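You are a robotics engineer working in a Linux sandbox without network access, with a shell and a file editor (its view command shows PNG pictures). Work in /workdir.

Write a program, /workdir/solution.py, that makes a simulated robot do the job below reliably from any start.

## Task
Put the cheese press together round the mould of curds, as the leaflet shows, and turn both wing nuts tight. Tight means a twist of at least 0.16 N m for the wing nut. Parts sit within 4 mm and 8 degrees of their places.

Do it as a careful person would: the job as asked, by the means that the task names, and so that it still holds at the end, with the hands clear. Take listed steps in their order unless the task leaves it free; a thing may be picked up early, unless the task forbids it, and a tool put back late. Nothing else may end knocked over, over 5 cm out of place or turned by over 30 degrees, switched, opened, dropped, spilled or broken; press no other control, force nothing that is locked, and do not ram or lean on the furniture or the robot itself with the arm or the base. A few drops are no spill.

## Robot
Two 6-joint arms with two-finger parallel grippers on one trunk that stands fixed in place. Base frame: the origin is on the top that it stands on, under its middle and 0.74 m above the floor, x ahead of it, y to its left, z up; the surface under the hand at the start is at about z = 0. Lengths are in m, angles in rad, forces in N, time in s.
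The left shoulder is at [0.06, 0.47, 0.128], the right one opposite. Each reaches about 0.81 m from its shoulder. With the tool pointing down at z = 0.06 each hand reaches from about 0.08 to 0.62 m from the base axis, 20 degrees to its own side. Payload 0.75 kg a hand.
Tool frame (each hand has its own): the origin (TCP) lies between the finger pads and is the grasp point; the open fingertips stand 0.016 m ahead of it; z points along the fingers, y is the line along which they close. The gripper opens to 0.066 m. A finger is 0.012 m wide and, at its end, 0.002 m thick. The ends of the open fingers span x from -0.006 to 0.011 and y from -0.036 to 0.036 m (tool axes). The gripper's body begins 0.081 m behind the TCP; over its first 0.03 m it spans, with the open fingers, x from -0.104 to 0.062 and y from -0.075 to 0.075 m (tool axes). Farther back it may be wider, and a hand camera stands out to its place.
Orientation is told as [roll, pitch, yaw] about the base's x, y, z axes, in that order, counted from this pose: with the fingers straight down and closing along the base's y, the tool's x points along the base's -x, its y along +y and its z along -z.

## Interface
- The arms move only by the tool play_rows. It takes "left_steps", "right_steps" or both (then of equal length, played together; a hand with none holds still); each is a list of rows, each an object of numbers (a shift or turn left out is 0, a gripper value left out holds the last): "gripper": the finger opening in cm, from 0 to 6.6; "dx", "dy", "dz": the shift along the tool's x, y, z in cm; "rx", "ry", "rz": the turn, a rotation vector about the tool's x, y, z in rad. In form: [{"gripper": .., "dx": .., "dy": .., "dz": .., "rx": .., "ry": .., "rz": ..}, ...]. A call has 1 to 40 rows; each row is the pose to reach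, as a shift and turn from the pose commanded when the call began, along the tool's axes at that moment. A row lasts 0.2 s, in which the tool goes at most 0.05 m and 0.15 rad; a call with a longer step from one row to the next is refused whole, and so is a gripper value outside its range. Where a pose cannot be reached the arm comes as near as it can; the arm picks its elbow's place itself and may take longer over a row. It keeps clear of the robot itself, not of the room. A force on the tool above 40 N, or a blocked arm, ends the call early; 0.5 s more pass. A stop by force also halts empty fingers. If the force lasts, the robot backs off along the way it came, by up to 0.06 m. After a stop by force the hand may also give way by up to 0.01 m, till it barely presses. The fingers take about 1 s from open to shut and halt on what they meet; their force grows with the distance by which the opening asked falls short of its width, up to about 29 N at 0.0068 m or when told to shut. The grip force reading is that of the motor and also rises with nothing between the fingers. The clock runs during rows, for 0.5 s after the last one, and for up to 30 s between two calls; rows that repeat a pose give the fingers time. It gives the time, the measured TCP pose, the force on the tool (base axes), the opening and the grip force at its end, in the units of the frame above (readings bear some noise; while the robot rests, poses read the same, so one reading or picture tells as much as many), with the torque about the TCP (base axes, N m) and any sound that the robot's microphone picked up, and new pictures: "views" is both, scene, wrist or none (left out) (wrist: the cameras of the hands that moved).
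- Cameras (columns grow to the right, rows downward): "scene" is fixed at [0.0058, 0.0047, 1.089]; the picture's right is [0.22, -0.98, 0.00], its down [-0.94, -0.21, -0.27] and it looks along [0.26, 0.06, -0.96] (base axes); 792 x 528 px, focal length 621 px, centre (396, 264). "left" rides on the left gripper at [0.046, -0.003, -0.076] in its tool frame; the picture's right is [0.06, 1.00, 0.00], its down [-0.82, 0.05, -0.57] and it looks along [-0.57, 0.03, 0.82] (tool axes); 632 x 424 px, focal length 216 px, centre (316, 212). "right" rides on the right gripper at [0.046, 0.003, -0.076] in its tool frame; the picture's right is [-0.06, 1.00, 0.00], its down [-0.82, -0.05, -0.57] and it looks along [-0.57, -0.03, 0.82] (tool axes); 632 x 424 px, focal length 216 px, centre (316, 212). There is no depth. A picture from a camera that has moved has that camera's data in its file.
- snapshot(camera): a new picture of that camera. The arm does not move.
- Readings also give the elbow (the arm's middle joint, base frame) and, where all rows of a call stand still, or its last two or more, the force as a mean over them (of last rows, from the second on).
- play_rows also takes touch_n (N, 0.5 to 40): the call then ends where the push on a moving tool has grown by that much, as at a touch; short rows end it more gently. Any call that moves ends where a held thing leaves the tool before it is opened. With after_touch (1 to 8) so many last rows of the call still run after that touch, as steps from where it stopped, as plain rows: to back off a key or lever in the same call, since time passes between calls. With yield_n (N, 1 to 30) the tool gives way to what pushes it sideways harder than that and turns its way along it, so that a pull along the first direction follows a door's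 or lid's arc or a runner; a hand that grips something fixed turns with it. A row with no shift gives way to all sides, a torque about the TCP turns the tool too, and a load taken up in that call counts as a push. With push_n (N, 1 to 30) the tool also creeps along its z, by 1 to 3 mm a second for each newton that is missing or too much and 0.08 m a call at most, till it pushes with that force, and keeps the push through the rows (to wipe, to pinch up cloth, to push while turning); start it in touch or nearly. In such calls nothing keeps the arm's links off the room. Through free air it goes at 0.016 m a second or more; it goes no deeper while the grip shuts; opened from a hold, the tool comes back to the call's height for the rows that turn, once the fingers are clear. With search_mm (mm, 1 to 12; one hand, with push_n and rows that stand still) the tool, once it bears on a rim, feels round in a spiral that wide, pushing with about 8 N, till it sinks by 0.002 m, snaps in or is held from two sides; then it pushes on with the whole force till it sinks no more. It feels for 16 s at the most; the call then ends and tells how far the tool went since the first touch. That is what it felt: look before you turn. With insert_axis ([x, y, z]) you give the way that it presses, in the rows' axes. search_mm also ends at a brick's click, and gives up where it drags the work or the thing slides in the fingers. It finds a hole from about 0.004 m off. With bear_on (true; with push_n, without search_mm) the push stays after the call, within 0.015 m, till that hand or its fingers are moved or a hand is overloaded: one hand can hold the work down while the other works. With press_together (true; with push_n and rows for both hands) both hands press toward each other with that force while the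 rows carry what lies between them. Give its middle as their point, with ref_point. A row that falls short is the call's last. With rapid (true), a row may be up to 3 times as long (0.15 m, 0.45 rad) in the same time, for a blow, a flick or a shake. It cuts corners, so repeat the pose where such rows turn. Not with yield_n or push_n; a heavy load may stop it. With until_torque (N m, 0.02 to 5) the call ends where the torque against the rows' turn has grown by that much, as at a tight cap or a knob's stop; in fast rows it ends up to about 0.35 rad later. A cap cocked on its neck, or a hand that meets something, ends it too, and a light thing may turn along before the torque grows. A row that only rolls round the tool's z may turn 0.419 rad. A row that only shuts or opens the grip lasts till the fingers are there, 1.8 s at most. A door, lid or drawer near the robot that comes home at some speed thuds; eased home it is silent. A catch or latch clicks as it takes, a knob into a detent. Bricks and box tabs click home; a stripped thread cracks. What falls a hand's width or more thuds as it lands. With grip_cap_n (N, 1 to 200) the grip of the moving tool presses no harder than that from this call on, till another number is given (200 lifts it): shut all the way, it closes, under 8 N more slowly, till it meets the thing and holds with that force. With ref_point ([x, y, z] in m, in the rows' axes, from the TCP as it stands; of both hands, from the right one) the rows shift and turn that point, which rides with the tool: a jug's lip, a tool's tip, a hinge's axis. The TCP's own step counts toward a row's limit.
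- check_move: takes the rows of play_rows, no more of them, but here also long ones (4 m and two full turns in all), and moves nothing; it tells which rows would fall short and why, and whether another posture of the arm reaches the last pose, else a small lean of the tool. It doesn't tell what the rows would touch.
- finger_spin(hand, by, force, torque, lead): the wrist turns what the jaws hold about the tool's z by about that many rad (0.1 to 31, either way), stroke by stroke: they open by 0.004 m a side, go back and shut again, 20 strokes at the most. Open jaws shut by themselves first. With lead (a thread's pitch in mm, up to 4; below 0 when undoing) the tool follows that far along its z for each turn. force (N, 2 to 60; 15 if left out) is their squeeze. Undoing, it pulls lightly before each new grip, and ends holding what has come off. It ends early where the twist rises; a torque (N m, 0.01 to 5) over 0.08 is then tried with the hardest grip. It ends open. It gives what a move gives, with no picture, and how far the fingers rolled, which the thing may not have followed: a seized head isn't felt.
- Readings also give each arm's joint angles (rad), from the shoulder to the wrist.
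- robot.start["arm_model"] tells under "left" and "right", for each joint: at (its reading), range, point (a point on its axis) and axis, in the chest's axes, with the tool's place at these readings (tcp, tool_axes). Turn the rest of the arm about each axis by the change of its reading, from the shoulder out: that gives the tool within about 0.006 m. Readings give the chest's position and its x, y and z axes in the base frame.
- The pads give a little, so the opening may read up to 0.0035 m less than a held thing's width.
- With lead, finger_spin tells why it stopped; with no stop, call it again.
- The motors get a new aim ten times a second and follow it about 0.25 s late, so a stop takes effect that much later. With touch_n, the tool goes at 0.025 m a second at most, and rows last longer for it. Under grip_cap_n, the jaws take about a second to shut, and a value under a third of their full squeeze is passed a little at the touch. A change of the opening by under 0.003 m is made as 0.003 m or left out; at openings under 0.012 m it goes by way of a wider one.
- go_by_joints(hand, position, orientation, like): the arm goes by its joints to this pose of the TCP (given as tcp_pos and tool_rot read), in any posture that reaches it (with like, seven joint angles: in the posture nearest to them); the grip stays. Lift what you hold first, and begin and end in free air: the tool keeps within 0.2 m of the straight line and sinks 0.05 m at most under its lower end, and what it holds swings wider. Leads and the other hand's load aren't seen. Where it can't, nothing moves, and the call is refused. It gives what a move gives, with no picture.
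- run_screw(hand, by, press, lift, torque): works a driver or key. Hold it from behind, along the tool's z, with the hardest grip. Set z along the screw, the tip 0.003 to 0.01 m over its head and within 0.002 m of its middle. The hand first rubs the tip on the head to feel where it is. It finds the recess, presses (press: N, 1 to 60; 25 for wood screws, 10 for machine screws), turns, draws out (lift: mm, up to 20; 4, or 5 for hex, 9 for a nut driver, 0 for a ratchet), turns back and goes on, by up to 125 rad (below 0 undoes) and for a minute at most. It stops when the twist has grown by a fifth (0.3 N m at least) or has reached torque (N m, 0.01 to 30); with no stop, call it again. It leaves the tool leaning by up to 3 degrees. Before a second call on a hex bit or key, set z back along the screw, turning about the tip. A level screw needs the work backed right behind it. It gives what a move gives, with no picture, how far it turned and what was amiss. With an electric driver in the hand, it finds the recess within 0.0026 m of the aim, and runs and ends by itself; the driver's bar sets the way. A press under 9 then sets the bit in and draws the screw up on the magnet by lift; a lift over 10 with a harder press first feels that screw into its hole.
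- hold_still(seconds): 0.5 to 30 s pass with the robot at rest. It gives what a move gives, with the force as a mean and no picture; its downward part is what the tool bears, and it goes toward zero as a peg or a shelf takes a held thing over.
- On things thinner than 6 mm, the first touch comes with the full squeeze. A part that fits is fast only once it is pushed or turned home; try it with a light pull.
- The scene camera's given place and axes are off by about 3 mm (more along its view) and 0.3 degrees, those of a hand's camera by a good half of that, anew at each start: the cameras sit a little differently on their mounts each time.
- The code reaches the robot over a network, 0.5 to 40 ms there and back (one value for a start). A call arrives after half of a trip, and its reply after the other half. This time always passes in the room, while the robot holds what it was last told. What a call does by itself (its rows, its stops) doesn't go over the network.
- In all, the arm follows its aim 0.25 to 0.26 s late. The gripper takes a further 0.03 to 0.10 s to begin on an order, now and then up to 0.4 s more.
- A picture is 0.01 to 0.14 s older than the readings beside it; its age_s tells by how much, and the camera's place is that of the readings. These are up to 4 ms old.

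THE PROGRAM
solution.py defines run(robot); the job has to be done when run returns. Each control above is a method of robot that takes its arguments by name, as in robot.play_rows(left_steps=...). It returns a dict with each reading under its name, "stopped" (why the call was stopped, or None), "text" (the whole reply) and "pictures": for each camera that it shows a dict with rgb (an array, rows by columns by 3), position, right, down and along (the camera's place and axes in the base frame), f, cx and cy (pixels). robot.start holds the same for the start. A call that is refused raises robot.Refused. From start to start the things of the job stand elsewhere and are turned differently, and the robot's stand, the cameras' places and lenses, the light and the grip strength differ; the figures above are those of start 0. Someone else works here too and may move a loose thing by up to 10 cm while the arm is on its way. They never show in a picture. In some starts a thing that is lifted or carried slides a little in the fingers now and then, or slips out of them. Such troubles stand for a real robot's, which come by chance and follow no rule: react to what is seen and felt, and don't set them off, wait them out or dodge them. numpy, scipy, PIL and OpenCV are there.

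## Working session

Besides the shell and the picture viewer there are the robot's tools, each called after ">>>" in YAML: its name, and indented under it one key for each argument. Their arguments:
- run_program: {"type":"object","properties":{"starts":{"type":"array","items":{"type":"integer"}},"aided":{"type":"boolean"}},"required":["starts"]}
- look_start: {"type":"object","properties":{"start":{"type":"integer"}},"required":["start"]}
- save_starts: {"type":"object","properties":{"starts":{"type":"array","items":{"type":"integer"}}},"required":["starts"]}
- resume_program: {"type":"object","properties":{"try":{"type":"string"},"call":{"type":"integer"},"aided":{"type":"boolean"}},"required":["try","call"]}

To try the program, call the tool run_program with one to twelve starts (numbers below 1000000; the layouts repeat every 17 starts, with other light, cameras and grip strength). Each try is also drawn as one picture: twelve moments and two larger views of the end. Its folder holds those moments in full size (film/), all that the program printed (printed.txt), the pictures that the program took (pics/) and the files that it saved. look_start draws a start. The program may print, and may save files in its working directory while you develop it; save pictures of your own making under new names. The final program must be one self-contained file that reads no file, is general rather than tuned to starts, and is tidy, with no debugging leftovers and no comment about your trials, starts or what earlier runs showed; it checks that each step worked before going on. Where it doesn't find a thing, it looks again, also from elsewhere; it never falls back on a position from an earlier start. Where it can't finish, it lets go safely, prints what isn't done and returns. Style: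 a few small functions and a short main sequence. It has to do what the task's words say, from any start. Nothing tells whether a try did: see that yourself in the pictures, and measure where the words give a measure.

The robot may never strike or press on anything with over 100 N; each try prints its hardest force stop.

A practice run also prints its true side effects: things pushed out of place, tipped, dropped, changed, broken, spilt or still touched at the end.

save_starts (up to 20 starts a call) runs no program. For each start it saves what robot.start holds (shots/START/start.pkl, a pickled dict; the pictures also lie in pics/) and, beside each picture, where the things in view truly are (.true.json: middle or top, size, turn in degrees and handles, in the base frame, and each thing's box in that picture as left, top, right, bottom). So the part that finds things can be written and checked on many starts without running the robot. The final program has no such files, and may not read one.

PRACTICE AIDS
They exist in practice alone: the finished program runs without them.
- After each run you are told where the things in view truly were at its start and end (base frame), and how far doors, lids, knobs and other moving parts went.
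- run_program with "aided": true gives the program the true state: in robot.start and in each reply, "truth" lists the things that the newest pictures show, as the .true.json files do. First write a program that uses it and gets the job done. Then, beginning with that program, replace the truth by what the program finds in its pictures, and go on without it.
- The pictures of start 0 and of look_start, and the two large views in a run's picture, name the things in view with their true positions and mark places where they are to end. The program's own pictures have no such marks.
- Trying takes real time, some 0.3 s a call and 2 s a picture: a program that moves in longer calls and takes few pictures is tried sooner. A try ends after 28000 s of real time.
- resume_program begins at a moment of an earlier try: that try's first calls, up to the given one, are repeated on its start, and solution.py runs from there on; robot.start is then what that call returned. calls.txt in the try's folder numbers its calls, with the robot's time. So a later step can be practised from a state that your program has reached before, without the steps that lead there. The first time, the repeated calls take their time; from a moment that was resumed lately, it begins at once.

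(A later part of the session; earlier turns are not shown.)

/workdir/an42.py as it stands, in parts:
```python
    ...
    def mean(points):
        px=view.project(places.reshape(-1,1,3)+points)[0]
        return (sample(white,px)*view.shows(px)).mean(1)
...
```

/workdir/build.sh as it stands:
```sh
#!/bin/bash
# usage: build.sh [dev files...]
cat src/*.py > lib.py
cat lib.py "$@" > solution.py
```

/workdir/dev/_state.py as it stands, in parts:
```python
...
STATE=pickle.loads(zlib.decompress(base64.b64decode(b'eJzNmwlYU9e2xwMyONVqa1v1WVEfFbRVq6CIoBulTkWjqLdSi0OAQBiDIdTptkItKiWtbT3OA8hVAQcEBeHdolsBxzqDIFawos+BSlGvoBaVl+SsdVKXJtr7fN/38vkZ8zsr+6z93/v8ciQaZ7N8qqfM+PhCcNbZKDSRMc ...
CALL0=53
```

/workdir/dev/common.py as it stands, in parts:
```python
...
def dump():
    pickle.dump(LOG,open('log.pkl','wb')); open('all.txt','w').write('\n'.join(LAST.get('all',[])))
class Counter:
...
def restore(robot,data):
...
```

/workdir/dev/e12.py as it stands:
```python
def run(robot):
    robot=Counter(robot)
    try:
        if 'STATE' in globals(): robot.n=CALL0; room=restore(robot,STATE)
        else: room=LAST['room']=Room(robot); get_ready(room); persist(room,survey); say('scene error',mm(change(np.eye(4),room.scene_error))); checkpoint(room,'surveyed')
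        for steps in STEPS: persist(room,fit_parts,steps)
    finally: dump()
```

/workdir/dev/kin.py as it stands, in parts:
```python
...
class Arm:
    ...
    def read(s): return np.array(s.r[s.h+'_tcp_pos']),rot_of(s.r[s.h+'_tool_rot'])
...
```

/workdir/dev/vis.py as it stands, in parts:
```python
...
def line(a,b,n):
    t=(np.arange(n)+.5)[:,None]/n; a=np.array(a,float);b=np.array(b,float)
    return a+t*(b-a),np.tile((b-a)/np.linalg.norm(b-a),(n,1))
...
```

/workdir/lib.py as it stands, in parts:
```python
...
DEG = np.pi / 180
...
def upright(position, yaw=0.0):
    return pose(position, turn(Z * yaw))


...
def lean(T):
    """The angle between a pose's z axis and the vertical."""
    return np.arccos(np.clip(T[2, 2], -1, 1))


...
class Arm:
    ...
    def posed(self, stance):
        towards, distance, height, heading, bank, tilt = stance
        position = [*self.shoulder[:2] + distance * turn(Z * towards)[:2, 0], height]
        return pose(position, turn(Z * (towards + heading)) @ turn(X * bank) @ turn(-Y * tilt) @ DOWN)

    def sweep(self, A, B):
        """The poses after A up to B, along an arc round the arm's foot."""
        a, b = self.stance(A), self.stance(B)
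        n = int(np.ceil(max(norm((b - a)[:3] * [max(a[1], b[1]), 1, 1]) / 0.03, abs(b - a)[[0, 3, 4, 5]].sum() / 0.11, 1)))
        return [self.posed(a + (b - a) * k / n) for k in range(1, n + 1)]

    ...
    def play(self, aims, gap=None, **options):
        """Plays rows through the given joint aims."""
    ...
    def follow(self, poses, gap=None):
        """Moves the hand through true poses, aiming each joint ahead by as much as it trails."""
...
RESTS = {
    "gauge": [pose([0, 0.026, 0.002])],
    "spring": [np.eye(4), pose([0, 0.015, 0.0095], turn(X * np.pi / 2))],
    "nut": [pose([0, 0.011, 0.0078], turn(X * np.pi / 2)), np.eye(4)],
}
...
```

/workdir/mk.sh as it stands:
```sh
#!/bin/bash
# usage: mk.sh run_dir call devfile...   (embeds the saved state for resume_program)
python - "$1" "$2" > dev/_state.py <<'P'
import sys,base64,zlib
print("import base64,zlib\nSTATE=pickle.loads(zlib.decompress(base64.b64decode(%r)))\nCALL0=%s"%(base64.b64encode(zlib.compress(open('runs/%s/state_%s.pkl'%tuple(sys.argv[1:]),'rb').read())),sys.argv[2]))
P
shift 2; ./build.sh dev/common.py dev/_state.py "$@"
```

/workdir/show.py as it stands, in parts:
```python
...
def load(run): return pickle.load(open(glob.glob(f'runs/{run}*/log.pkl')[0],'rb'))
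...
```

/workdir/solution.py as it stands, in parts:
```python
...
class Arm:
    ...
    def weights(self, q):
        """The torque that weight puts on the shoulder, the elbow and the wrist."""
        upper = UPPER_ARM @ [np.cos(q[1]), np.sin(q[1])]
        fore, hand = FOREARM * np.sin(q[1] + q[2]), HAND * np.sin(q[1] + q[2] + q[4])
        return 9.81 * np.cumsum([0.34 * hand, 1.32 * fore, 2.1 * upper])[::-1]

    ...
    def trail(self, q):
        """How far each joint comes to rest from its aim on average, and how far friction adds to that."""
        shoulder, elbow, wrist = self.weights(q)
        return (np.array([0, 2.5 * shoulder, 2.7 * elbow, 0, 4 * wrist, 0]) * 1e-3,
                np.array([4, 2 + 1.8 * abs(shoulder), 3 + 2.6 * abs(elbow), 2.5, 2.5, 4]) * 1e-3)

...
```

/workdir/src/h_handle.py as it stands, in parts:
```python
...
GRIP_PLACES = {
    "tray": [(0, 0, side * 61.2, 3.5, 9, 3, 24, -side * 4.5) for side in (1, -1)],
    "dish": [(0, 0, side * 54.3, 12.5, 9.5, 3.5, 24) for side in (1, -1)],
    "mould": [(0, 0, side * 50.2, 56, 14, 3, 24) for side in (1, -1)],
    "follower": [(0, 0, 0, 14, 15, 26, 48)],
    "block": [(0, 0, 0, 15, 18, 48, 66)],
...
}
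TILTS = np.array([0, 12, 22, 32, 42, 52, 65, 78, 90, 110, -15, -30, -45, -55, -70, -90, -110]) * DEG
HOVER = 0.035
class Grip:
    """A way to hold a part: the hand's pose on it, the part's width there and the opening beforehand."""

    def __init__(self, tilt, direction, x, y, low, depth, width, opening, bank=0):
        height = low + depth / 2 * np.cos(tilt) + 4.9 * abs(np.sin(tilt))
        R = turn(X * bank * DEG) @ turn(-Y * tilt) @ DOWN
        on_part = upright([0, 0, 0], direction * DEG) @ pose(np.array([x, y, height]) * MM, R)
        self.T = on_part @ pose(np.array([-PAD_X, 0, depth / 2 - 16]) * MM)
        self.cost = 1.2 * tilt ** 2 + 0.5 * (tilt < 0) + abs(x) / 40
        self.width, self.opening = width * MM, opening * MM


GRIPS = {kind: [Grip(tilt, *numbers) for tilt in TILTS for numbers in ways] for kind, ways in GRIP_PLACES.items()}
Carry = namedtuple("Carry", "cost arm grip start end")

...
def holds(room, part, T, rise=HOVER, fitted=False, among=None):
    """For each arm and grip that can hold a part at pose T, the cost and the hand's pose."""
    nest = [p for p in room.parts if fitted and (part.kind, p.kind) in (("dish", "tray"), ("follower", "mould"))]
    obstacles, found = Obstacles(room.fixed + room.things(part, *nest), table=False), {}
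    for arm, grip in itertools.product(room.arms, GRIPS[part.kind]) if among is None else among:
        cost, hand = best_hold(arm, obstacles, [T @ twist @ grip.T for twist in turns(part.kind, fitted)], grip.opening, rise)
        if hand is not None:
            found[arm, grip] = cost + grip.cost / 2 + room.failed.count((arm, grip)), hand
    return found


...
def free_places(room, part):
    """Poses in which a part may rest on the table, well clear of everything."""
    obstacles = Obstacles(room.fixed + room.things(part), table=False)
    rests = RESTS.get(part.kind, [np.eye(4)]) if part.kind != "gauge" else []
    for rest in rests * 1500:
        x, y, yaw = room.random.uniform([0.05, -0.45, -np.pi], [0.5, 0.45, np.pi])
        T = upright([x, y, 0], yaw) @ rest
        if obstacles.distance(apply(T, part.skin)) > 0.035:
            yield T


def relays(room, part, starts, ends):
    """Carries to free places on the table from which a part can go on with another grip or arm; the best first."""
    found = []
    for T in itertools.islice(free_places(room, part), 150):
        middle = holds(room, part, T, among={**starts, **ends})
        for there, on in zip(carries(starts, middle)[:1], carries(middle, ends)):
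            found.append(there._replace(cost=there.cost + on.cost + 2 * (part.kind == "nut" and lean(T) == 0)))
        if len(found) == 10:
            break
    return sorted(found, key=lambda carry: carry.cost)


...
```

```bash
cd /workdir && python - <<'E'
s=open('src/h_handle.py').read()
s=s.replace("TILTS = np.array([0, 12, 22, 32, 42, 52, 65, 78, 90, 110, -15, -30, -45, -55, -70, -90, -110]) * DEG","TILTS = np.array([0, 12, 22, 32, 42, 52, 65, 78, -15, -30, -45, -55, -70]) * DEG")
s=s.replace("def __init__(self, tilt, direction, x, y, low, depth, width, opening, bank=0):","def __init__(self, tilt, direction, x, y, low, depth, width, opening, bank=0, rest=np.eye(4)):")
s=s.replace("        on_part = upright([0, 0, 0], direction * DEG)","        on_part = inv(rest) @ upright([0, 0, 0], direction * DEG)")
s=s.replace('''Carry = namedtuple''','''# More grips for parts that lie on their side, good only for moving them on the table.
TABLE_GRIPS = {kind: [Grip(tilt * DEG, *GRIP_PLACES[kind][0]) for tilt in (90, 110, -90, -110)] for kind in ("spring", "nut")}
TABLE_GRIPS["nut"] += [Grip(tilt * DEG, 90 - side * 90, 0, side * 5.6, 2, 9, 10.8, 44, rest=RESTS["nut"][0])
                       for tilt in (0, 15, -15) for side in (1, -1)]
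Carry = namedtuple''')
s=s.replace('''    for arm, grip in itertools.product(room.arms, GRIPS[part.kind]) if among is None else among:
''','''    grips = GRIPS[part.kind] + ([] if fitted else TABLE_GRIPS.get(part.kind, []))
    for arm, grip in itertools.product(room.arms, grips) if among is None else among:
''')
s=s.replace('''    rests = RESTS.get(part.kind, [np.eye(4)]) if part.kind != "gauge" else []
    for rest in rests * 1500:
''','''    for _ in range(0 if part.kind == "gauge" else 3000):
''').replace("T = upright([x, y, 0], yaw) @ rest\n","T = upright([x, y, 0], yaw) @ RESTS.get(part.kind, [np.eye(4)])[0]\n")
s=s.replace('''there.cost + on.cost + 2 * (part.kind == "nut" and lean(T) == 0)''','there.cost + on.cost')
open('src/h_handle.py','w').write(s)
E
./build.sh dev/common.py dev/e12.py; python t2.py 4 6 8 9 11 13 14 15 | sed 's/.*col:[^ ]* //'
```

```text
nut:l-0/6RELAY nut:l52/4 nut:l0/6RELAY nut:l52/4 | 0.52 18s
nut:l52/4 nut:l-15/8RELAY nut:l52/4 | 0.61 18s
nut:l52/4 nut:r-15/7RELAY nut:r52/4 | 0.53 20s
nut:l0/6RELAY nut:l52/4 nut:r0/6RELAY nut:r52/4 | 0.63 16s
nut:l52/4 nut:r0/6RELAY nut:r52/4 | 0.62 13s
nut:r52/3 nut:l15/8RELAY nut:l52/4 | 0.45 19s
nut:l65/5 nut:r-15/7RELAY nut:r52/3 | 0.44 17s
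nut:r52/4 nut:l0/7RELAY nut:l52/4 | 0.50 13s
```

>>> run_program:
  starts: [5]
  aided: true

```text
start 5: the program crashed; ended at 1677 s after 1398 calls; force stops 0; side effects: cp gauge is still touched; picture: runs/027_start5/film.png
truly, at the start (base frame, m): cheese press base middle [0.268, 0.017, 0.1], turned -90.0 degrees; drip tray middle [0.551, 0.378, 0.007], turned 179.0 degrees; draining dish middle [0.169, 0.316, 0.011], turned 104.0 degrees; curd mould middle [0.282, -0.239, 0.035], turned 174.0 degrees; wooden follower middle [0.451, 0.049, 0.015], turned 95.0 degrees; pusher block middle [0.409, -0.203, 0.017], turned -161.0 degrees; pressure bar middle [0.114, 0.094, 0.01], turned 108.0 degrees; pressure gauge middle [0.355, 0.375, 0.036], turned -90.0 degrees; press spring middle [0.321, 0.202, 0.015], turned -83.0 degrees; brass collar middle [0.467, 0.137, 0.004], turned 171.0 degrees; press spring middle [0.025, -0.14, 0.015], turned -132.0 degrees; brass collar middle [0.123, -0.157, 0.004], turned -57.0 degrees; wing nut middle [0.378, 0.18, 0.008], turned -155.0 degrees; wing nut middle [0.212, -0.33, 0.008], turned 28.0 degrees; leaflet middle [0.636, -0.008, 0.133], turned -93.0 degrees
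truly, at the end (base frame, m): cheese press base middle [0.268, 0.017, 0.1], turned -90.0 degrees; drip tray middle [0.267, 0.017, 0.037], turned 148.0 degrees; draining dish middle [0.268, 0.017, 0.044], turned 30.0 degrees; curd mould middle [0.268, 0.017, 0.073], turned -142.0 degrees; wooden follower middle [0.268, 0.018, 0.101], turned 65.0 degrees; pusher block middle [0.268, 0.018, 0.115], turned 61.0 degrees; pressure bar middle [0.268, 0.017, 0.142], turned 90.0 degrees; pressure gauge middle [0.269, 0.017, 0.21], turned -90.0 degrees; brass collar middle [0.467, 0.137, 0.004], turned 171.0 degrees; press spring middle [0.025, -0.14, 0.015], turned -132.0 degrees; brass collar middle [0.123, -0.157, 0.004], turned -57.0 degrees; wing nut middle [0.378, 0.18, 0.008], turned -155.0 degrees; wing nut middle [0.212, -0.33, 0.008], turned 28.0 degrees; leaflet middle [0.636, -0.008, 0.133], turned -93.0 degrees
.1  -1.1  -0.4   0.2] true [ -2.   1. 199. 223.   0.]
settled [ 0.11  0.02 -0.53]
   believed [  1.1  -2.1 132.    2.8  -0.9  -0.1] true [ -1.   1. 129. 156.   0.]
   believed [  0.7  -2.1 131.6   1.2  -1.3  -0.3] true [ -1.   1. 132. 152.   0.]
== bar call 1232 cpu 185
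[78] near gauge [354. 376.] lean 1 score 0.41 off 2
## gauge left cost 2.3 pick [-72.  -1.  21.] put [-24.   0.  22.] 
   believed [  0.6  -4.3 187.6   0.6   0.2   3.6] true [  2.  -3. 184. 252.   2.]
   believed [  1.6   4.5 155.2  -0.4  -0.3  -1.1] true [  1.   4. 153. 222.  -2.]
settled [-0.09 -0.88  1.84]
   believed [ -0.8   0.4 131.    1.8  -0.8  -0.2] true [  0.   0. 132. 200.  -1.]
   believed [  1.4  -0.3 158.4  -1.8   0.9   0.7] true [  1.   0. 156. 225.   0.]
settled [-1.64  2.3  -1.23]
[86] 1 views bas 0.93/0.89/323 tra 0.74/0.66/126 dis 0.50/0.29/63 mou 0.59/0.43/110 fol 0.00/0.00/0 blo 0.60/0.46/19 bar 0.97/0.95/256 gau 0.94/0.25/38 moved [ 0.4   0.63 -2.5  -1.08 -1.55 -2.39]
   believed [ -0.6  -0.  130.7   1.5   1.6  -2.6] true [ -1.   0. 132. 200.  -1.]
   believed [ -0.4   1.4 158.5  -1.8  -2.3   1.3] true [ -1.   0. 156. 226.   2.]
settled [ 0.04  2.26 -1.43]
   believed [  0.6  -0.4 131.5   0.1  -0.1  -0.2] true [  1.   0. 132. 200.   0.]
Setback: the gauge does not go in
   call 1398 log 89
Traceback (most recent call last):
  File "solution.py", line 1686, in persist
    return action(room, *arguments)
  File "solution.py", line 1647, in fit_parts
    insert(room, carry.arm, carry.end, step)
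    ~~~~~~^^^^^^^^^^^^^^^^^^^^^^^^^^^^^^^^^^
  File "solution.py", line 1482, in insert
    raise Setback("the %s does not go in" % part.kind)
<run_path>.Setback: the gauge does not go in

During handling of the above exception, another exception occurred:

Traceback (most recent call last):
  File "solution.py", line 1785, in run
    for steps in STEPS: persist(room,fit_parts,steps)
                        ~~~~~~~^^^^^^^^^^^^^^^^^^^^^^
  File "solution.py", line 1689, in persist
    note_setback(room)
    ~~~~~~~~~~~~^^^^^^
  File "solution.py", line 1779, in note_setback
    if LAST['setbacks']>LAST.get('limit',3): raise SystemError('too many setbacks')
                                             ^^^^^^^^^^^^^^^^^^^^^^^^^^^^^^^^^^^^^^
SystemError: too many setbacks
```

```bash
cd /workdir && cut -c1-170 runs/027_start5/printed.txt | grep -v "^  File\|^    [a-z~^]" | head -120; ls runs/027_start5 | head -30
```

```text
[0] scene tray [547. 378.] lean 0 score 0.16 off 4
[0] scene spring [  21. -137.] lean 0 score 0.29 off 5
[0] scene collar [ 119. -155.] lean 0 score 0.27 off 5
scene error [ 5.28 -5.2   0.    0.    0.    0.6 ]
== surveyed call 52 cpu 24
[0] scene tray [549. 379.] lean 1 score 0.16 off 3
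[0] scene spring [  28. -142.] lean 1 score 0.21 off 3
[0] scene collar [ 126. -159.] lean 0 score 0.26 off 3
[0] near tray [549. 380.] lean 0 score 0.49 off 3
## tray left cost 2.0 pick [-45.   5.  -0.] put [-17.   4.   0.] 
   believed [ 2.1  3.3 68.5 -0.5 -0.6 60.4] true [ 0.  3. 67. 83. 60.]
   believed [-0.9  0.2 45.3 -0.4 -0.5 59.7] true [-2.  0. 44. 58. 60.]
settled [ 0.32  0.73 -1.26]
   believed [ 0.2 -0.3 31.6  0.1  0.6 60.1] true [ 0.  0. 30. 44. 60.]
   believed [ 0.1 -0.8 30.8  0.  -0.1 60.1] true [ 0. -1. 30. 43. 59.]
== tray call 129 cpu 41
## dish left cost 2.3 pick [37.  0. -0.] put [-34.   0.   0.] 
   believed [ 1.3  3.7 77.1  0.2  0.  14.5] true [  0.   3.  76. 100. -59.]
   believed [-0.8 -0.5 49.5 -0.1 -0.4 14.4] true [ -1.   0.  48.  72. -59.]
settled [-0.03  1.7  -0.08]
   believed [-1.5  0.2 33.6  0.4 -0.  14.9] true [  0.   0.  33.  55. -59.]
   believed [-0.8  1.4 33.1  0.2 -0.2 14.9] true [ -1.   2.  33.  55. -60.]
== dish call 203 cpu 53
[16] near mould [ 285. -239.] lean 0 score 0.49 off 3
## mould right cost 2.4 pick [-9. -0. 12.] put [19.  0. 12.] 
[20] 1 views bas 0.82/0.75/140 tra 0.74/0.58/35 dis 0.00/0.00/0 mou 0.00/0.00/0 moved [0. 0. 0. 0. 0. 0.]
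   believed [ -3.5   2.5  80.7   1.4  -0.4 -45.3] true [ -3.   3.  77. 151. -52.]
   believed [ -2.8   4.5  60.7   0.9  -2.6 -45.1] true [ -3.   4.  57. 132. -52.]
settled [-0.11  0.27 -0.5 ]
   believed [  1.7   0.6  40.    0.1   0.  -45.5] true [  1.   2.  38. 109. -53.]
   believed [  1.7   1.1  38.9   0.2  -0.1 -45.5] true [  1.   1.  38. 108. -53.]
== mould call 273 cpu 62
## follower left cost 2.7 pick [15. -0. 12.] put [ 6.  0. 12.] 
   believed [  5.4   2.  139.9  -0.3  -0.6  59.9] true [  5.   2. 140. 170. -23.]
   believed [  1.1  -0.1 114.4  -0.5   0.4  59.9] true [  1.   0. 114. 145. -23.]
settled [-0.86  0.17 -0.98]
   believed [-2.6 -0.5 87.  -1.4  1.6 59.9] true [ -1.   0.  86. 116. -23.]
   believed [ 0.8 -1.1 85.6 -1.9 -0.3 59.9] true [  0.  -1.  86. 116. -24.]
== follower call 373 cpu 76
## block right cost 2.6 pick [ 1.  0. 12.] put [-6.  0. 12.] 
[33] pick block: moved [2.11 3.   0.13 0.13 0.08 0.05] sup 0.07/0.06 n 191
Setback: the block is not where it was
   call 380 log 34
## block right cost 3.1 pick [-4.  1.  0.] put [-6.  0.  0.] 
[38] 1 views bas 0.88/0.84/137 tra 0.66/0.18/28 dis 0.00/0.00/0 mou 0.00/0.00/0 fol 0.00/0.00/0 blo 0.00/0.00/0 moved [0. 0. 0. 0. 0. 0.]
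   believed [  3.2  -1.8 150.   -0.1   0.3 -75.1] true [  3.  -1. 151. 186. -51.]
   believed [ -2.   -0.1 125.1   0.1   1.  -75.2] true [  0.  -1. 125. 159. -51.]
settled [ 0.71 -3.08 -4.73]
   believed [ -9.1   7.3  93.6   0.5  -0.5 -74.6] true [  3.   0.  98. 132. -51.]
   believed [  7.   -5.3 120.7   0.1  -0.2 -75.1] true [ 13.  -9. 121. 155. -51.]
settled [-0.88 -2.62 -3.28]
[42] 1 views bas 0.93/0.91/381 tra 0.82/0.75/141 dis 0.49/0.37/63 mou 0.84/0.71/168 fol 0.00/0.00/0 blo 0.18/0.13/28 moved [ 4.28 -4.62 -1.36  1.36  2.67  0.76]
   believed [  2.9  -1.  104.1  -0.4  -0.  -74.8] true [  8.  -5.  94. 154. -52.]
[43] 2 views bas 0.92/0.90/742 tra 0.82/0.77/271 dis 0.62/0.58/127 mou 0.88/0.81/383 fol 0.00/0.00/0 blo 0.28/0.20/175 moved [ 2.78  2.28  0.46 -1.8   0.59  0.21]
Setback: the block does not show where it should be
   call 593 log 44
## block right cost 3.6 pick [69. -0. 42.] put [-66.   0.  42.] 
[47] in hand block: moved [-0.63  0.45  0.68  1.56  0.2  -4.17] sup 0.67/0.44 n 204
[48] 1 views bas 0.91/0.89/134 tra 0.87/0.23/18 dis 0.00/0.00/0 mou 0.00/0.00/0 fol 0.00/0.00/0 blo 0.00/0.00/0 moved [0. 0. 0. 0. 0. 0.]
   believed [  2.4  -1.2 146.5   0.4  -0.3 -29.7] true [  2.   3. 147. 182. -28.]
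   believed [ -1.2   3.5 122.7   0.4  -1.3 -29.8] true [  0.   3. 124. 159. -28.]
settled [ 0.07 -0.9  -1.88]
   believed [ -0.4   4.3  94.5  -1.6  -3.8 -29.6] true [  2.  -1.  97. 136. -29.]
   believed [  4.3  -4.3 128.3   1.7  -0.6 -29.7] true [  4.  -4. 128. 163. -29.]
settled [-1.43  0.33  0.95]
   believed [ -3.8   1.2  97.4   0.5  -1.1 -29.4] true [  0.   1.  98. 132. -29.]
   believed [  4.8  -1.3 122.4  -0.1   0.9 -29.5] true [  4.  -1. 121. 157. -29.]
settled [-0.31 -0.69  0.46]
   believed [ -1.6   1.7  96.6  -0.6  -0.7 -29.1] true [  0.   0.  98. 133. -29.]
   believed [ -0.2  -0.5  98.    1.2  -0.7 -29.1] true [  0.   0.  98. 132. -29.]
== block call 786 cpu 106
## bar left cost 3.2 pick [10.  0. 12.] put [-24.   0.  12.] 
[60] 1 views bas 0.90/0.87/223 tra 0.74/0.56/48 dis 0.00/0.00/0 mou 0.83/0.74/57 fol 0.00/0.00/0 blo 0.88/0.76/43 bar 0.84/0.36/222 moved [11.07  6.35 -1.46 -0.4   0.66  
   believed [  5.5 -13.2 231.6   0.1  -0.5   0.9] true [  0.  -2. 234. 254.   0.]
   believed [  0.7  -0.3 203.8  -0.5   0.3   0.4] true [ -6.  12. 207. 228.   0.]
settled [-0.79 -0.22 -2.05]
   believed [ -0.5  -5.5 194.9  -0.5   0.5   0.4] true [ -6.   6. 199. 219.   0.]
   believed [  0.8   0.3 206.5   0.2   0.2   0.1] true [ -6.   6. 199. 219.   0.]
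settled [ 0.95  0.51 -0.48]
   believed [ -0.9  -0.  195.5  -0.5   0.2   0. ] true [ -7.  11. 199. 219.  -1.]
   believed [ -0.2  -0.6 205.1   0.4  -0.1   0. ] true [ -7.  11. 199. 219.  -1.]
settled [ 0.92 -1.08  0.67]
   believed [ -0.3  -4.4 195.1  -0.5  -0.5  -0.4] true [ -6.   7. 199. 219.  -1.]
Setback: the bar does not go in
   call 1047 log 67
[67] scene bar [ 430. -607.] lean 0 score 0.12 off 763
[67] scene bar [ 232. -609.] lean 1 score 0.11 off 704
[68] near bar [106.  82.] lean 0 score 0.50 off 2
## bar left cost 3.7 pick [11. -0. -0.] put [-25.   0.   0.] 
   believed [  2.  -13.6 229.8  -0.3   0.2  -0.1] true [  0.   1. 232. 253.   1.]
   believed [  0.8   3.7 206.2  -0.6   0.3   1.3] true [ -2.  15. 208. 229.   1.]
settled [-1.34 -0.89  1.95]
   believed [  1.6   8.1 197.9   0.3  -0.2  -0.3] true [  0.  10. 199. 219.   0.]
   believed [ -1.4  -0.5 199.1  -1.1  -0.4   0.2] true [ -2.   1. 199. 223.   0.]
settled [ 0.11  0.02 -0.53]
   believed [  1.1  -2.1 132.    2.8  -0.9  -0.1] true [ -1.   1. 129. 156.   0.]
   believed [  0.7  -2.1 131.6   1.2  -1.3  -0.3] true [ -1.   1. 132. 152.   0.]
== bar call 1232 cpu 185
[78] near gauge [354. 376.] lean 1 score 0.41 off 2
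## gauge left cost 2.3 pick [-72.  -1.  21.] put [-24.   0.  22.] 
   believed [  0.6  -4.3 187.6   0.6   0.2   3.6] true [  2.  -3. 184. 252.   2.]
   believed [  1.6   4.5 155.2  -0.4  -0.3  -1.1] true [  1.   4. 153. 222.  -2.]
settled [-0.09 -0.88  1.84]
   believed [ -0.8   0.4 131.    1.8  -0.8  -0.2] true [  0.   0. 132. 200.  -1.]
   believed [  1.4  -0.3 158.4  -1.8   0.9   0.7] true [  1.   0. 156. 225.   0.]
settled [-1.64  2.3  -1.23]
[86] 1 views bas 0.93/0.89/323 tra 0.74/0.66/126 dis 0.50/0.29/63 mou 0.59/0.43/110 fol 0.00/0.00/0 blo 0.60/0.46/19 bar 0.97/0.95/256 gau 0.94/0.25/38 moved [ 0.4   0.63
   believed [ -0.6  -0.  130.7   1.5   1.6  -2.6] true [ -1.   0. 132. 200.  -1.]
   believed [ -0.4   1.4 158.5  -1.8  -2.3   1.3] true [ -1.   0. 156. 226.   2.]
settled [ 0.04  2.26 -1.43]
   believed [  0.6  -0.4 131.5   0.1  -0.1  -0.2] true [  1.   0. 132. 200.   0.]
Setback: the gauge does not go in
   call 1398 log 89
Traceback (most recent call last):
<run_path>.Setback: the gauge does not go in

During handling of the above exception, another exception occurred:

Traceback (most recent call last):
all.txt
calls.txt
film
film.png
log.pkl
pics
printed.txt
solution.py
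state_1232.pkl
state_129.pkl
state_203.pkl
state_273.pkl
state_373.pkl
state_52.pkl
state_786.pkl
```

```bash
cd /workdir && python show.py 027 3 40 41 43 60 && grep -n "^\[\(39\|40\|41\|60\|61\|62\|63\)\]" runs/027_start5/all.txt | cut -c1-220
```

```text
309:[39] 2 views bas 0.90/0.88/565 tra 0.70/0.54/176 dis 0.78/0.66/96 mou 0.93/0.89/220 fol 0.35/0.19/22 blo 0.63/0.51/85 moved [-1.04 -3.07  1.79 -0.27 -1.1  -1.04]
372:[40] 1 views bas 0.93/0.87/402 tra 0.77/0.64/156 dis 0.70/0.63/96 mou 0.92/0.89/205 fol 0.07/0.03/9 blo 1.00/1.00/61 moved [-6.65 -9.75 -4.91 -1.17  0.76  2.73]
380:[41] 2 views bas 0.93/0.91/793 tra 0.74/0.63/281 dis 0.66/0.55/185 mou 0.84/0.84/400 fol 0.00/0.00/0 blo 0.62/0.55/174 moved [ 3.71  6.27  3.24  0.54 -0.17 -3.48]
604:[60] 1 views bas 0.90/0.87/223 tra 0.74/0.56/48 dis 0.00/0.00/0 mou 0.83/0.74/57 fol 0.00/0.00/0 blo 0.88/0.76/43 bar 0.84/0.36/222 moved [11.07  6.35 -1.46 -0.4   0.66  1.02]
611:[61] 1 views bas 0.90/0.85/219 tra 0.70/0.45/49 dis 0.00/0.00/0 mou 0.80/0.72/57 fol 0.00/0.00/0 blo 0.83/0.70/43 bar 0.90/0.87/233 moved [ 0.04  0.22 -1.14  0.29 -0.29  0.03]
667:[62] 1 views bas 0.89/0.81/216 tra 0.67/0.44/49 dis 0.00/0.00/0 mou 0.83/0.73/57 fol 0.00/0.00/0 blo 0.86/0.75/43 bar 0.91/0.84/213 moved [-0.22 -0.52 -0.26  0.66 -0.32 -0.22]
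673:[63] 1 views bas 0.89/0.82/220 tra 0.70/0.47/48 dis 0.00/0.00/0 mou 0.79/0.70/56 fol 0.00/0.00/0 blo 0.84/0.70/43 bar 0.90/0.78/241 moved [ 0.83  1.39  0.46 -0.11 -0.26 -0.09]
```

View /workdir/v/s.png

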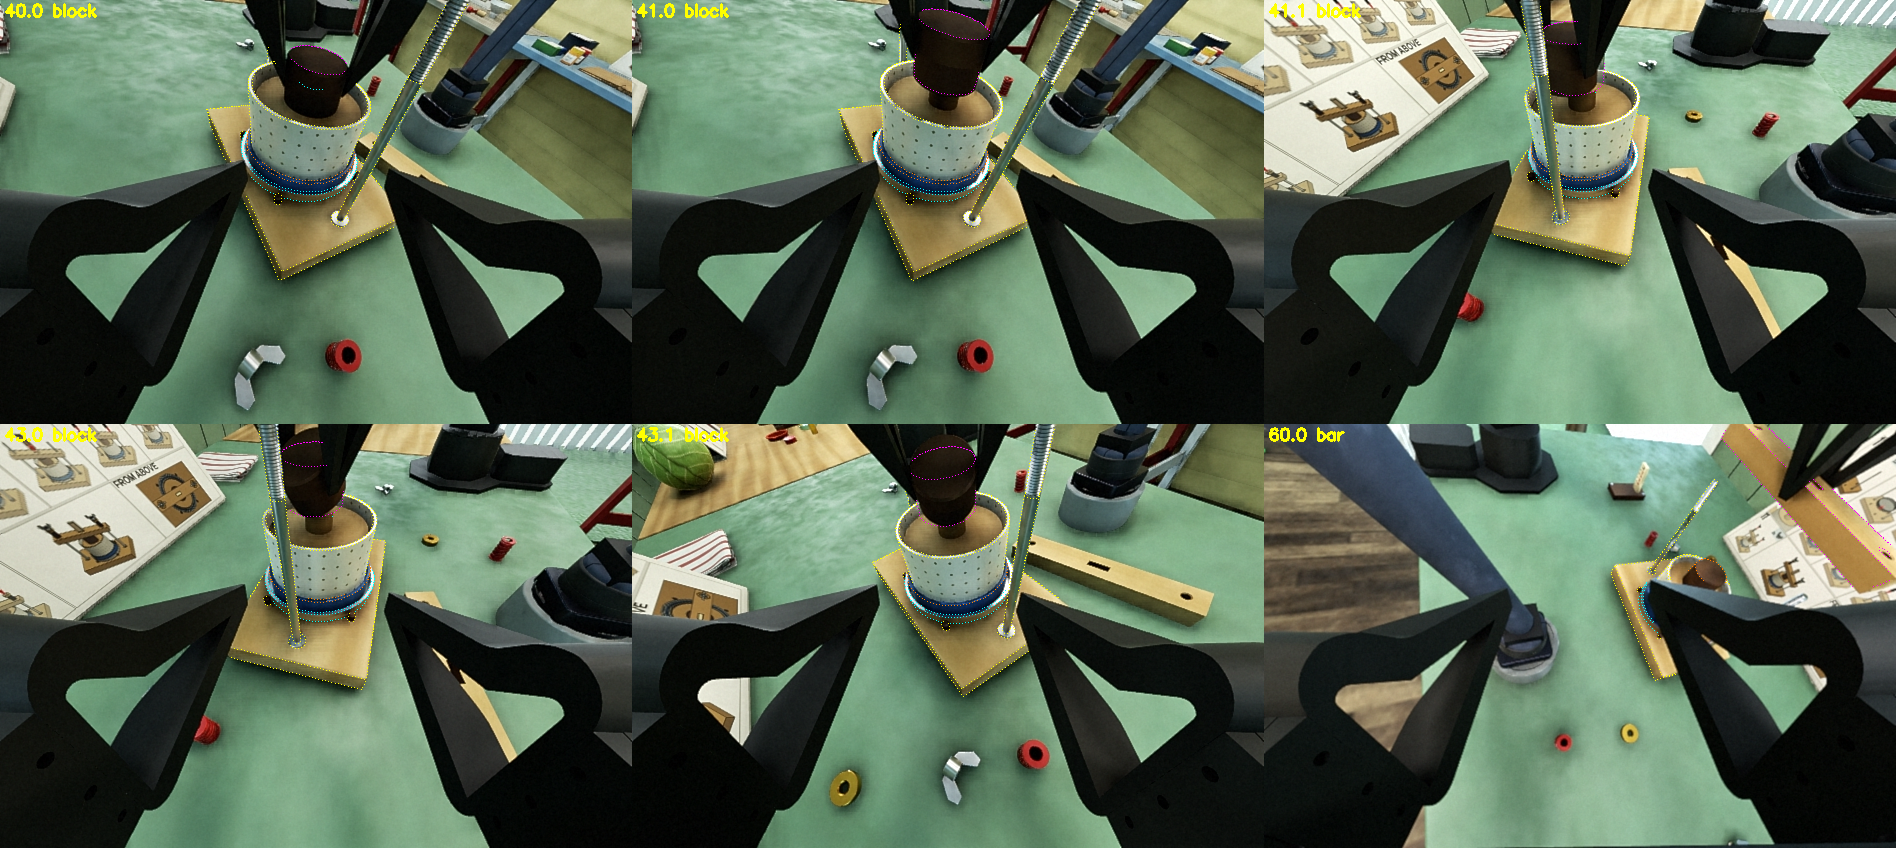

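```bash
cd /workdir && grep "settle " runs/027_start5/all.txt | awk '{printf "%s | ", $0} NR%3==0 {print ""}' | sed 's/   settle//g' | cut -c1-150; sed -n 298,372p runs/027_start5/all.txt | cut -c1-110; sed -n 1,5p runs/027_start5/calls.txt | cut -c1-200
```

```text
 6 [-0.03 -0.22  1.66] |  0 [ 0.42 -0.34  0.26] |  5 [-0.31  0.51  1.8 ] | 
 15 [ 0.32  0.73 -1.26] |  1 [-0.06 -0.69 -0.5 ] |  1 [-0.14 -0.47 -1.07] | 
 0 [0.28 0.52 0.3 ] |  15 [-0.03  1.7  -0.08] |  5 [ 0.2  -0.92  0.94] | 
 0 [ 0.25 -0.63 -1.33] |  0 [ 0.04  0.64 -0.36] |  4 [-0.11  0.27 -0.5 ] | 
 13 [-0.72  0.55  0.87] |  2 [ 0.72 -0.53  0.56] |  1 [-0.42  0.19  1.01] | 
 15 [-0.86  0.17 -0.98] |  4 [0.35 0.08 1.  ] |  0 [ 0.54  0.02 -1.1 ] | 
 0 [-0.48 -0.11  0.48] |  15 [ 0.71 -3.08 -4.73] |  15 [-0.88 -2.62 -3.28] | 
 4 [-0.01 -0.79 -0.34] |  8 [-0.7  -0.89  0.33] |  4 [-0.45  0.49  0.32] | 
 0 [ 0.12 -0.18 -0.11] |  15 [ 0.07 -0.9  -1.88] |  15 [-1.43  0.33  0.95] | 
 15 [-0.31 -0.69  0.46] |  0 [-0.67 -0.64  1.44] |  1 [-0.52 -0.49 -0.83] | 
 5 [ 0.3  -0.25  0.64] |  15 [-0.79 -0.22 -2.05] |  15 [ 0.95  0.51 -0.48] | 
 15 [ 0.92 -1.08  0.67] |  0 [-0.24 -1.06  1.56] |  0 [ 0.52 -0.14 -0.78] | 
 1 [ 0.28 -0.   -0.11] |  0 [0.34 0.35 0.27] |  15 [-1.34 -0.89  1.95] | 
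 3 [ 0.11  0.02 -0.53] |  5 [-0.1  -0.46  0.16] |  0 [-0.16 -0.4  -1.86] | 
 0 [-0.15  0.31  0.01] |  15 [-0.09 -0.88  1.84] |  15 [-1.64  2.3  -1.23] | 
 15 [ 0.04  2.26 -1.43] | 
[37] in hand block: moved [ 0.14  0.07  0.17 -0.27 -1.02  0.14] sup 0.73/0.61 n 235
   base in view [-0.21 -1.58  5.01 -2.96  0.48 -0.89] 0.89/137
[38] 1 views bas 0.88/0.84/137 tra 0.66/0.18/28 dis 0.00/0.00/0 mou 0.00/0.00/0 fol 0.00/0.00/0 blo 0.00/0.00/
   believed [  3.2  -1.8 150.   -0.1   0.3 -75.1] true [  3.  -1. 151. 186. -51.]
   sink [ 0.2   0.77 -6.96] lag -21.1 free -20.3 [ 8.  20.3  4.9]
   sink [ 0.35  0.99 -4.71] lag -20.3 free -20.3 [ 9.  19.1  4.6]
   sink [ 0.19  0.65 -3.86] lag -18.2 free -20.3 [ 6.7 15.1  2.8]
   sink [-0.03 -0.09 -0.42] lag -18.6 free -18.6 [ 7.5 17.   4.6]
   sink [-0.11 -0.3  -0.3 ] lag -17.7 free -18.6 [4.1 9.8 0.4]
   base in view [-0.1  -1.92  6.26 -3.77  0.26 -0.87] 0.88/138
   base in view [ 1.87  1.29 -0.43  0.41 -0.13  0.13] 0.92/429
[39] 2 views bas 0.90/0.88/565 tra 0.70/0.54/176 dis 0.78/0.66/96 mou 0.93/0.89/220 fol 0.35/0.19/22 blo 0.63/
   believed [ -2.   -0.1 125.1   0.1   1.  -75.2] true [  0.  -1. 125. 159. -51.]
   settle 15 [ 0.71 -3.08 -4.73]
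settled [ 0.71 -3.08 -4.73]
   feel 1.2 0 [ 1.29 -0.54 -9.46] [1.7 3.4 0.3]
   feel 1.2 0 [ 1.62  1.6  -9.63] [ -5.5 -10.5  -4.2]
   feel 1.2 0 [  0.31   0.45 -13.43] [ -8.  -17.6  -6.4]
   feel 1.2 60 [ -0.61   0.8  -14.27] [ -8.  -17.3  -6.3]
   feel 1.2 60 [ -0.69   0.39 -15.55] [ -7.8 -18.2  -5.7]
   feel 1.2 60 [ -0.55   0.79 -15.55] [ -8.6 -16.6  -5.9]
   feel 1.2 120 [ -1.87   0.98 -16.98] [ -6.4 -15.2  -6. ]
   feel 1.2 120 [ -0.75  -1.   -19.21] [ -8.  -17.8  -5.5]
   feel 1.2 120 [ -0.72  -1.27 -19.61] [ 0.3 -1.3  0.3]
   feel 1.2 180 [  0.07  -0.64 -13.68] [ 8.9 18.2  4.1]
   sink [  0.89  -0.59 -10.59] lag -21.2 free -18.6 [10.1 19.   2.8]
   sink [ 0.13 -1.25 -9.63] lag -20.7 free -18.6 [ 9.1 19.2  3.6]
   sink [ 0.36 -0.67 -9.26] lag -19.6 free -18.6 [ 8.7 18.3  2.7]
   sink [ 0.42 -0.65 -6.48] lag -20.8 free -18.6 [ 8.9 19.5  3.7]
   sink [ 0.5  -0.38 -5.19] lag -20.6 free -18.6 [ 8.9 18.9  3. ]
   sink [ 0.49 -0.25 -3.89] lag -20.4 free -18.6 [ 8.6 19.1  4.3]
   sink [ 0.56 -0.02 -3.41] lag -19.4 free -18.6 [ 8.4 19.1  3.6]
   sink [ 0.73  0.61 -2.89] lag -18.4 free -18.6 [ 9.1 18.2  3.8]
   sink [ 0.63  0.57 -2.75] lag -17.1 free -18.6 [ 8.3 17.5  5.3]
   sink [ 0.5   0.2  -2.58] lag -15.7 free -18.6 [ 8.4 16.2  5.9]
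   sink [ 0.4   0.34 -2.59] lag -14.2 free -18.6 [ 7.7 15.3  6.9]
   sink [ 0.3   0.1  -2.16] lag -13.2 free -18.6 [ 6.6 14.8  6.4]
   feel 1.2 180 [ 0.83  1.28 -2.42] [ -6.9 -13.6  -5.2]
   feel 1.2 180 [ 0.39  0.41 -5.28] [ -7.6 -16.2  -5.4]
   feel 1.2 240 [ 1.66 -1.17 -7.32] [ -7.6 -16.7  -5.7]
   feel 1.2 240 [ 1.23 -0.64 -7.48] [ -7.7 -16.3  -5.7]
   feel 1.2 240 [-0.64  0.33 -9.31] [ -9.  -16.9  -5.3]
   feel 1.2 300 [ 0.6   0.74 -9.32] [ -6.7 -14.   -4. ]
   feel 1.2 300 [ -0.11   1.09 -10.74] [ -7.7 -15.8  -6.3]
   feel 1.2 300 [ -1.    -0.97 -12.55] [ -9.4 -17.4  -5.5]
   feel 1.2 360 [ -0.4   -0.15 -14.78] [ -7.8 -17.4  -5.6]
   feel 2.4 0 [  0.99   0.24 -14.68] [ -7.2 -15.1  -5. ]
   feel 2.4 0 [  0.42  -1.11 -16.3 ] [ -8.7 -17.2  -5.2]
   feel 2.4 0 [ -0.77  -0.84 -16.63] [ -5.9 -12.   -4.4]
   feel 2.4 60 [ -1.8    1.69 -17.15] [ -8.7 -15.8  -5. ]
   feel 2.4 60 [ -2.07   1.01 -19.11] [ -7.8 -18.4  -5.9]
   feel 2.4 60 [ -0.92   0.97 -20.96] [ -7.7 -17.8  -5.6]
   feel 2.4 120 [ -0.44  -0.23 -21.17] [-3.  -7.6 -3.1]
   feel 2.4 180 [ -0.62  -2.63 -14.76] [10.3 19.3  4.2]
   sink [ -0.22  -2.27 -12.73] lag -20.6 free -18.6 [10.3 19.2  3. ]
   sink [  0.47  -1.25 -12.18] lag -19.7 free -18.6 [ 9.6 19.8  3.2]
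   sink [ 0.67 -0.8  -9.59] lag -20.7 free -18.6 [ 8.3 19.1  3.4]
   sink [ 0.41 -1.39 -9.53] lag -19.3 free -18.6 [10.  17.9  3.9]
   sink [ 0.56 -0.74 -6.49] lag -20.8 free -18.6 [ 8.8 19.3  3.9]
   sink [ 0.65 -0.74 -5.02] lag -20.8 free -18.6 [ 9.8 19.6  3.4]
   sink [ 0.6  -0.93 -4.88] lag -19.4 free -18.6 [ 7.3 13.7  2.2]
   sink [ 0.37 -0.27 -2.94] lag -19.9 free -18.6 [ 8.9 19.1  4.7]
   sink [ 0.22  0.11 -2.25] lag -19.1 free -18.6 [ 8.9 18.3  3.9]
   sink [ 0.2   0.07 -2.36] lag -17.5 free -18.6 [ 7.3 17.4  5.2]
   sink [ 0.04 -0.06 -2.11] lag -16.2 free -18.6 [ 7.8 16.3  5.6]
   sink [ 0.16  0.4  -1.65] lag -15.2 free -18.6 [ 7.  14.9  3.9]
   sink [ 0.09  0.14 -1.53] lag -13.8 free -18.6 [ 6.8 14.6  6.4]
   sink [-0.59  0.79  1.34] lag -15.2 free -15.2 [ 5.8 12.   4.7]
   sink [  0.71   0.07 -15.84] lag -16.0 free -15.2 [ 5.9 13.1  3.4]
   sink [  0.64  -0.17 -12.55] lag -15.3 free -15.2 [ 5.1 10.4  3.9]
   sink [ 0.69 -0.24 -8.79] lag -15.1 free -15.1 [ 5.9 15.6  5.5]
   sink [ 0.57 -0.49 -8.6 ] lag -11.2 free -15.1 [ 6.2 12.2  6.6]
   sink [ 0.55 -0.52 -8.47] lag -7.3 free -15.1 [-0.7 -3.3  2.9]
   base in view [ 2.07  1.27 -0.41  0.39 -0.24  0.16] 0.93/404
[40] 1 views bas 0.93/0.87/402 tra 0.77/0.64/156 dis 0.70/0.63/96 mou 0.92/0.89/205 fol 0.07/0.03/9 blo 1.00/1
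1 1.0 s play_rows
2 2.5 s go_by_joints
3 2.5 s snapshot
4 3.5 s play_rows
5 5.5 s go_by_joints
```

```bash
cd /workdir && cat > dev/e13.py <<'E'
def run(robot):
    robot=Counter(robot); D=[]
    try:
        robot.n=CALL0; room=restore(robot,STATE); L,R=room.arms
        for arm,st in ((R,(0,.52,.15,0,0,0)),(R,(0,.35,.22,.5,0,.4)),(L,(0,.60,.22,-.4,0,.9)),(L,(0,.25,.12,0,0,0))):
            arm.follow(arm.sweep(arm.hand,arm.posed(np.array(st)+[0,-.03,.08,0,0,0]))+[arm.posed(st)]); seq=[]
            def step(d,n=1):
                a=arm.aim.copy(); arm.play([a+d*(k+1)/n for k in range(n)]); seq.append((arm.aim.copy(),arm.q.copy(),arm.force.copy(),arm.torque.copy()))
            s=np.array([1,2,2,1,1,1.])*1e-3
            for sign,n in ((1,18),(-1,30),(1,30)):
                for k in range(n): step(sign*s)
            for sign in(-1,1,-1,1): step(sign*s*20); step(sign*s*2); step(sign*s*2); step(sign*s*4); step(sign*s*8,4);step(0*s)
            D.append((arm.side,st,seq)); arm.follow(arm.sweep(arm.hand,arm.posed(np.array(st)+[0,-.03,.08,0,0,0])))
    finally: pickle.dump(D,open('joints.pkl','wb'))
E
./mk.sh 027_start5 52 dev/e13.py
```

```text
(no output)
```

>>> resume_program:
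  try: "027_start5"
  call: 52

```text
start 5: the program crashed; ended at 129 s after 1 calls; force stops 0; side effects: none; picture: runs/028_start5/film.png
truly, at the start (base frame, m): cheese press base middle [0.268, 0.017, 0.1], turned -90.0 degrees; drip tray middle [0.551, 0.378, 0.007], turned 179.0 degrees; draining dish middle [0.169, 0.316, 0.011], turned 104.0 degrees; curd mould middle [0.282, -0.239, 0.035], turned 174.0 degrees; wooden follower middle [0.451, 0.049, 0.015], turned 95.0 degrees; pusher block middle [0.409, -0.203, 0.017], turned -161.0 degrees; pressure bar middle [0.114, 0.094, 0.01], turned 108.0 degrees; pressure gauge middle [0.355, 0.375, 0.036], turned -90.0 degrees; press spring middle [0.321, 0.202, 0.015], turned -83.0 degrees; brass collar middle [0.467, 0.137, 0.004], turned 171.0 degrees; press spring middle [0.025, -0.14, 0.015], turned -132.0 degrees; brass collar middle [0.123, -0.157, 0.004], turned -57.0 degrees; wing nut middle [0.378, 0.18, 0.008], turned -155.0 degrees; wing nut middle [0.212, -0.33, 0.008], turned 28.0 degrees; leaflet middle [0.636, -0.008, 0.133], turned -93.0 degrees
truly, at the end (base frame, m): cheese press base middle [0.268, 0.017, 0.1], turned -90.0 degrees; drip tray middle [0.551, 0.378, 0.007], turned 179.0 degrees; draining dish middle [0.169, 0.316, 0.011], turned 104.0 degrees; curd mould middle [0.282, -0.239, 0.035], turned 174.0 degrees; wooden follower middle [0.451, 0.049, 0.015], turned 95.0 degrees; pusher block middle [0.409, -0.203, 0.017], turned -161.0 degrees; pressure bar middle [0.114, 0.094, 0.01], turned 108.0 degrees; pressure gauge middle [0.355, 0.375, 0.036], turned -90.0 degrees; press spring middle [0.321, 0.202, 0.015], turned -83.0 degrees; brass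 collar middle [0.467, 0.137, 0.004], turned 171.0 degrees; press spring middle [0.025, -0.14, 0.015], turned -132.0 degrees; brass collar middle [0.123, -0.157, 0.004], turned -57.0 degrees; wing nut middle [0.378, 0.18, 0.008], turned -155.0 degrees; wing nut middle [0.212, -0.33, 0.008], turned 28.0 degrees
Traceback (most recent call last):
  File "solution.py", line 1788, in run
    arm.follow(arm.sweep(arm.hand,arm.posed(np.array(st)+[0,-.03,.08,0,0,0]))+[arm.posed(st)]); seq=[]
    ~~~~~~~~~~^^^^^^^^^^^^^^^^^^^^^^^^^^^^^^^^^^^^^^^^^^^^^^^^^^^^^^^^^^^^^^^^^^^^^^^^^^^^^^^^
  File "solution.py", line 653, in follow
    self.play(aims, gap)
    ~~~~~~~~~^^^^^^^^^^^
  File "solution.py", line 634, in play
    reply = self.robot.play_rows(**{self.side + "_steps": rows}, **options)
  File "solution.py", line 1718, in call
    s.n+=1; s.last=f(**kw)
                   ~^^^^^^
Refused: row 11 steps farther than a row can; nothing moved
```

```bash
cd /workdir && sed -i 's/arm.follow(arm.sweep(arm.hand,arm.posed(np.array(st)+\[0,-.03,.08,0,0,0\]))+\[arm.posed(st)\]); seq=\[\]/arm.follow(arm.sweep(arm.hand,arm.posed(np.array(st)+[0,-.03,.08,0,0,0]))); arm.go(arm.posed(st)); seq=[]/' dev/e13.py && ./mk.sh 027_start5 52 dev/e13.py
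```

```text
(no output)
```

>>> resume_program:
  try: "027_start5"
  call: 52

```text
start 5: the program ran to its end; ended at 456 s after 420 calls; force stops 0; side effects: none; picture: runs/029_start5/film.png
truly, at the start (base frame, m): cheese press base middle [0.268, 0.017, 0.1], turned -90.0 degrees; drip tray middle [0.551, 0.378, 0.007], turned 179.0 degrees; draining dish middle [0.169, 0.316, 0.011], turned 104.0 degrees; curd mould middle [0.282, -0.239, 0.035], turned 174.0 degrees; wooden follower middle [0.451, 0.049, 0.015], turned 95.0 degrees; pusher block middle [0.409, -0.203, 0.017], turned -161.0 degrees; pressure bar middle [0.114, 0.094, 0.01], turned 108.0 degrees; pressure gauge middle [0.355, 0.375, 0.036], turned -90.0 degrees; press spring middle [0.321, 0.202, 0.015], turned -83.0 degrees; brass collar middle [0.467, 0.137, 0.004], turned 171.0 degrees; press spring middle [0.025, -0.14, 0.015], turned -132.0 degrees; brass collar middle [0.123, -0.157, 0.004], turned -57.0 degrees; wing nut middle [0.378, 0.18, 0.008], turned -155.0 degrees; wing nut middle [0.212, -0.33, 0.008], turned 28.0 degrees; leaflet middle [0.636, -0.008, 0.133], turned -93.0 degrees
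truly, at the end (base frame, m): cheese press base middle [0.268, 0.017, 0.1], turned -90.0 degrees; drip tray middle [0.551, 0.378, 0.007], turned 179.0 degrees; draining dish middle [0.169, 0.316, 0.011], turned 104.0 degrees; curd mould middle [0.282, -0.239, 0.035], turned 174.0 degrees; wooden follower middle [0.451, 0.049, 0.015], turned 95.0 degrees; pusher block middle [0.409, -0.203, 0.017], turned -161.0 degrees; pressure bar middle [0.114, 0.094, 0.01], turned 108.0 degrees; pressure gauge middle [0.355, 0.375, 0.036], turned -90.0 degrees; press spring middle [0.321, 0.202, 0.015], turned -83.0 degrees; brass collar middle [0.467, 0.137, 0.004], turned 171.0 degrees; press spring middle [0.025, -0.14, 0.015], turned -132.0 degrees; brass collar middle [0.123, -0.157, 0.004], turned -57.0 degrees; wing nut middle [0.378, 0.18, 0.008], turned -155.0 degrees; wing nut middle [0.212, -0.33, 0.008], turned 28.0 degrees; dairy towel middle [0.63, -0.37, 0.008], turned -82.0 degrees
```

```bash
cd /workdir && cat > an44.py <<'E'
from solution import *
import sys
D=pickle.load(open(sys.argv[1],'rb'))
room=restore(None,pickle.load(open('runs/027_start5/state_52.pkl','rb'))); A=room.arms[0]
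W,H=300,200; im=np.full((H*len(D),W*6,3),255,np.uint8)
for r,(side,st,seq) in enumerate(D):
    aim=np.array([s[0] for s in seq]); q=np.array([s[1] for s in seq]); sag,fr=A.trail(q[0]); print(side,st,'q',q[0].round(2),'sag',sag*1e3,'fric',fr*1e3,'w',A.weights(q[0]))
    for j in range(6):
        sc=(3.0,1.5,1.5,3,3,3)[j]*1e3; x=(aim[:,j]-aim[:,j].mean())*sc*1.3+W/2+j*W; y=H/2+r*H-(aim[:,j]-q[:,j])*sc*1.6
        cv2.line(im,(j*W,H//2+r*H),(j*W+W,H//2+r*H),(200,200,200))
        for s in(-1,1):
            yy=int(H/2+r*H-(-sag[j]+s*fr[j])*sc*1.6); cv2.line(im,(j*W,yy),(j*W+W,yy),(0,200,0))
        for k in range(1,len(x)):
            c=(255,0,0) if k<78 else (0,0,255); cv2.line(im,(int(x[k-1]),int(y[k-1])),(int(x[k]),int(y[k])),c,1); cv2.circle(im,(int(x[k]),int(y[k])),2,c,-1)
        cv2.rectangle(im,(j*W,r*H),(j*W+W,r*H+H),(0,0,0))
cv2.imwrite('v/s.png',im)
E
python an44.py runs/029_start5/joints.pkl
```

```text
right (0, 0.52, 0.15, 0, 0, 0) q [-0.03  0.63  0.93  0.06  1.63  0.  ] sag [ 0.   21.16 10.4   0.   -0.14  0.  ] fric [ 4.   17.23 13.01  2.5   2.5   4.  ] w [ 8.46  3.85 -0.03]
right (0, 0.35, 0.22, 0.5, 0, 0.4) q [-0.16 -0.23  1.92  0.31  1.19 -0.7 ] sag [ 0.    9.52 10.89  0.    0.7   0.  ] fric [ 4.    8.86 13.49  2.5   2.5   4.  ] w [3.81 4.03 0.17]
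left (0, 0.6, 0.22, -0.4, 0, 0.9) q [ 0.12  0.37  1.37 -0.62  0.69  0.91] sag [ 0.   19.13 11.51  0.    1.73  0.  ] fric [ 4.   15.77 14.08  2.5   2.5   4.  ] w [7.65 4.26 0.43]
left (0, 0.25, 0.12, 0, 0, 0) q [-0.02 -0.29  2.26  0.04  1.16  0.01] sag [0.   7.48 9.64 0.   0.01 0.  ] fric [ 4.    7.39 12.29  2.5   2.5   4.  ] w [2.99 3.57 0.  ]
```

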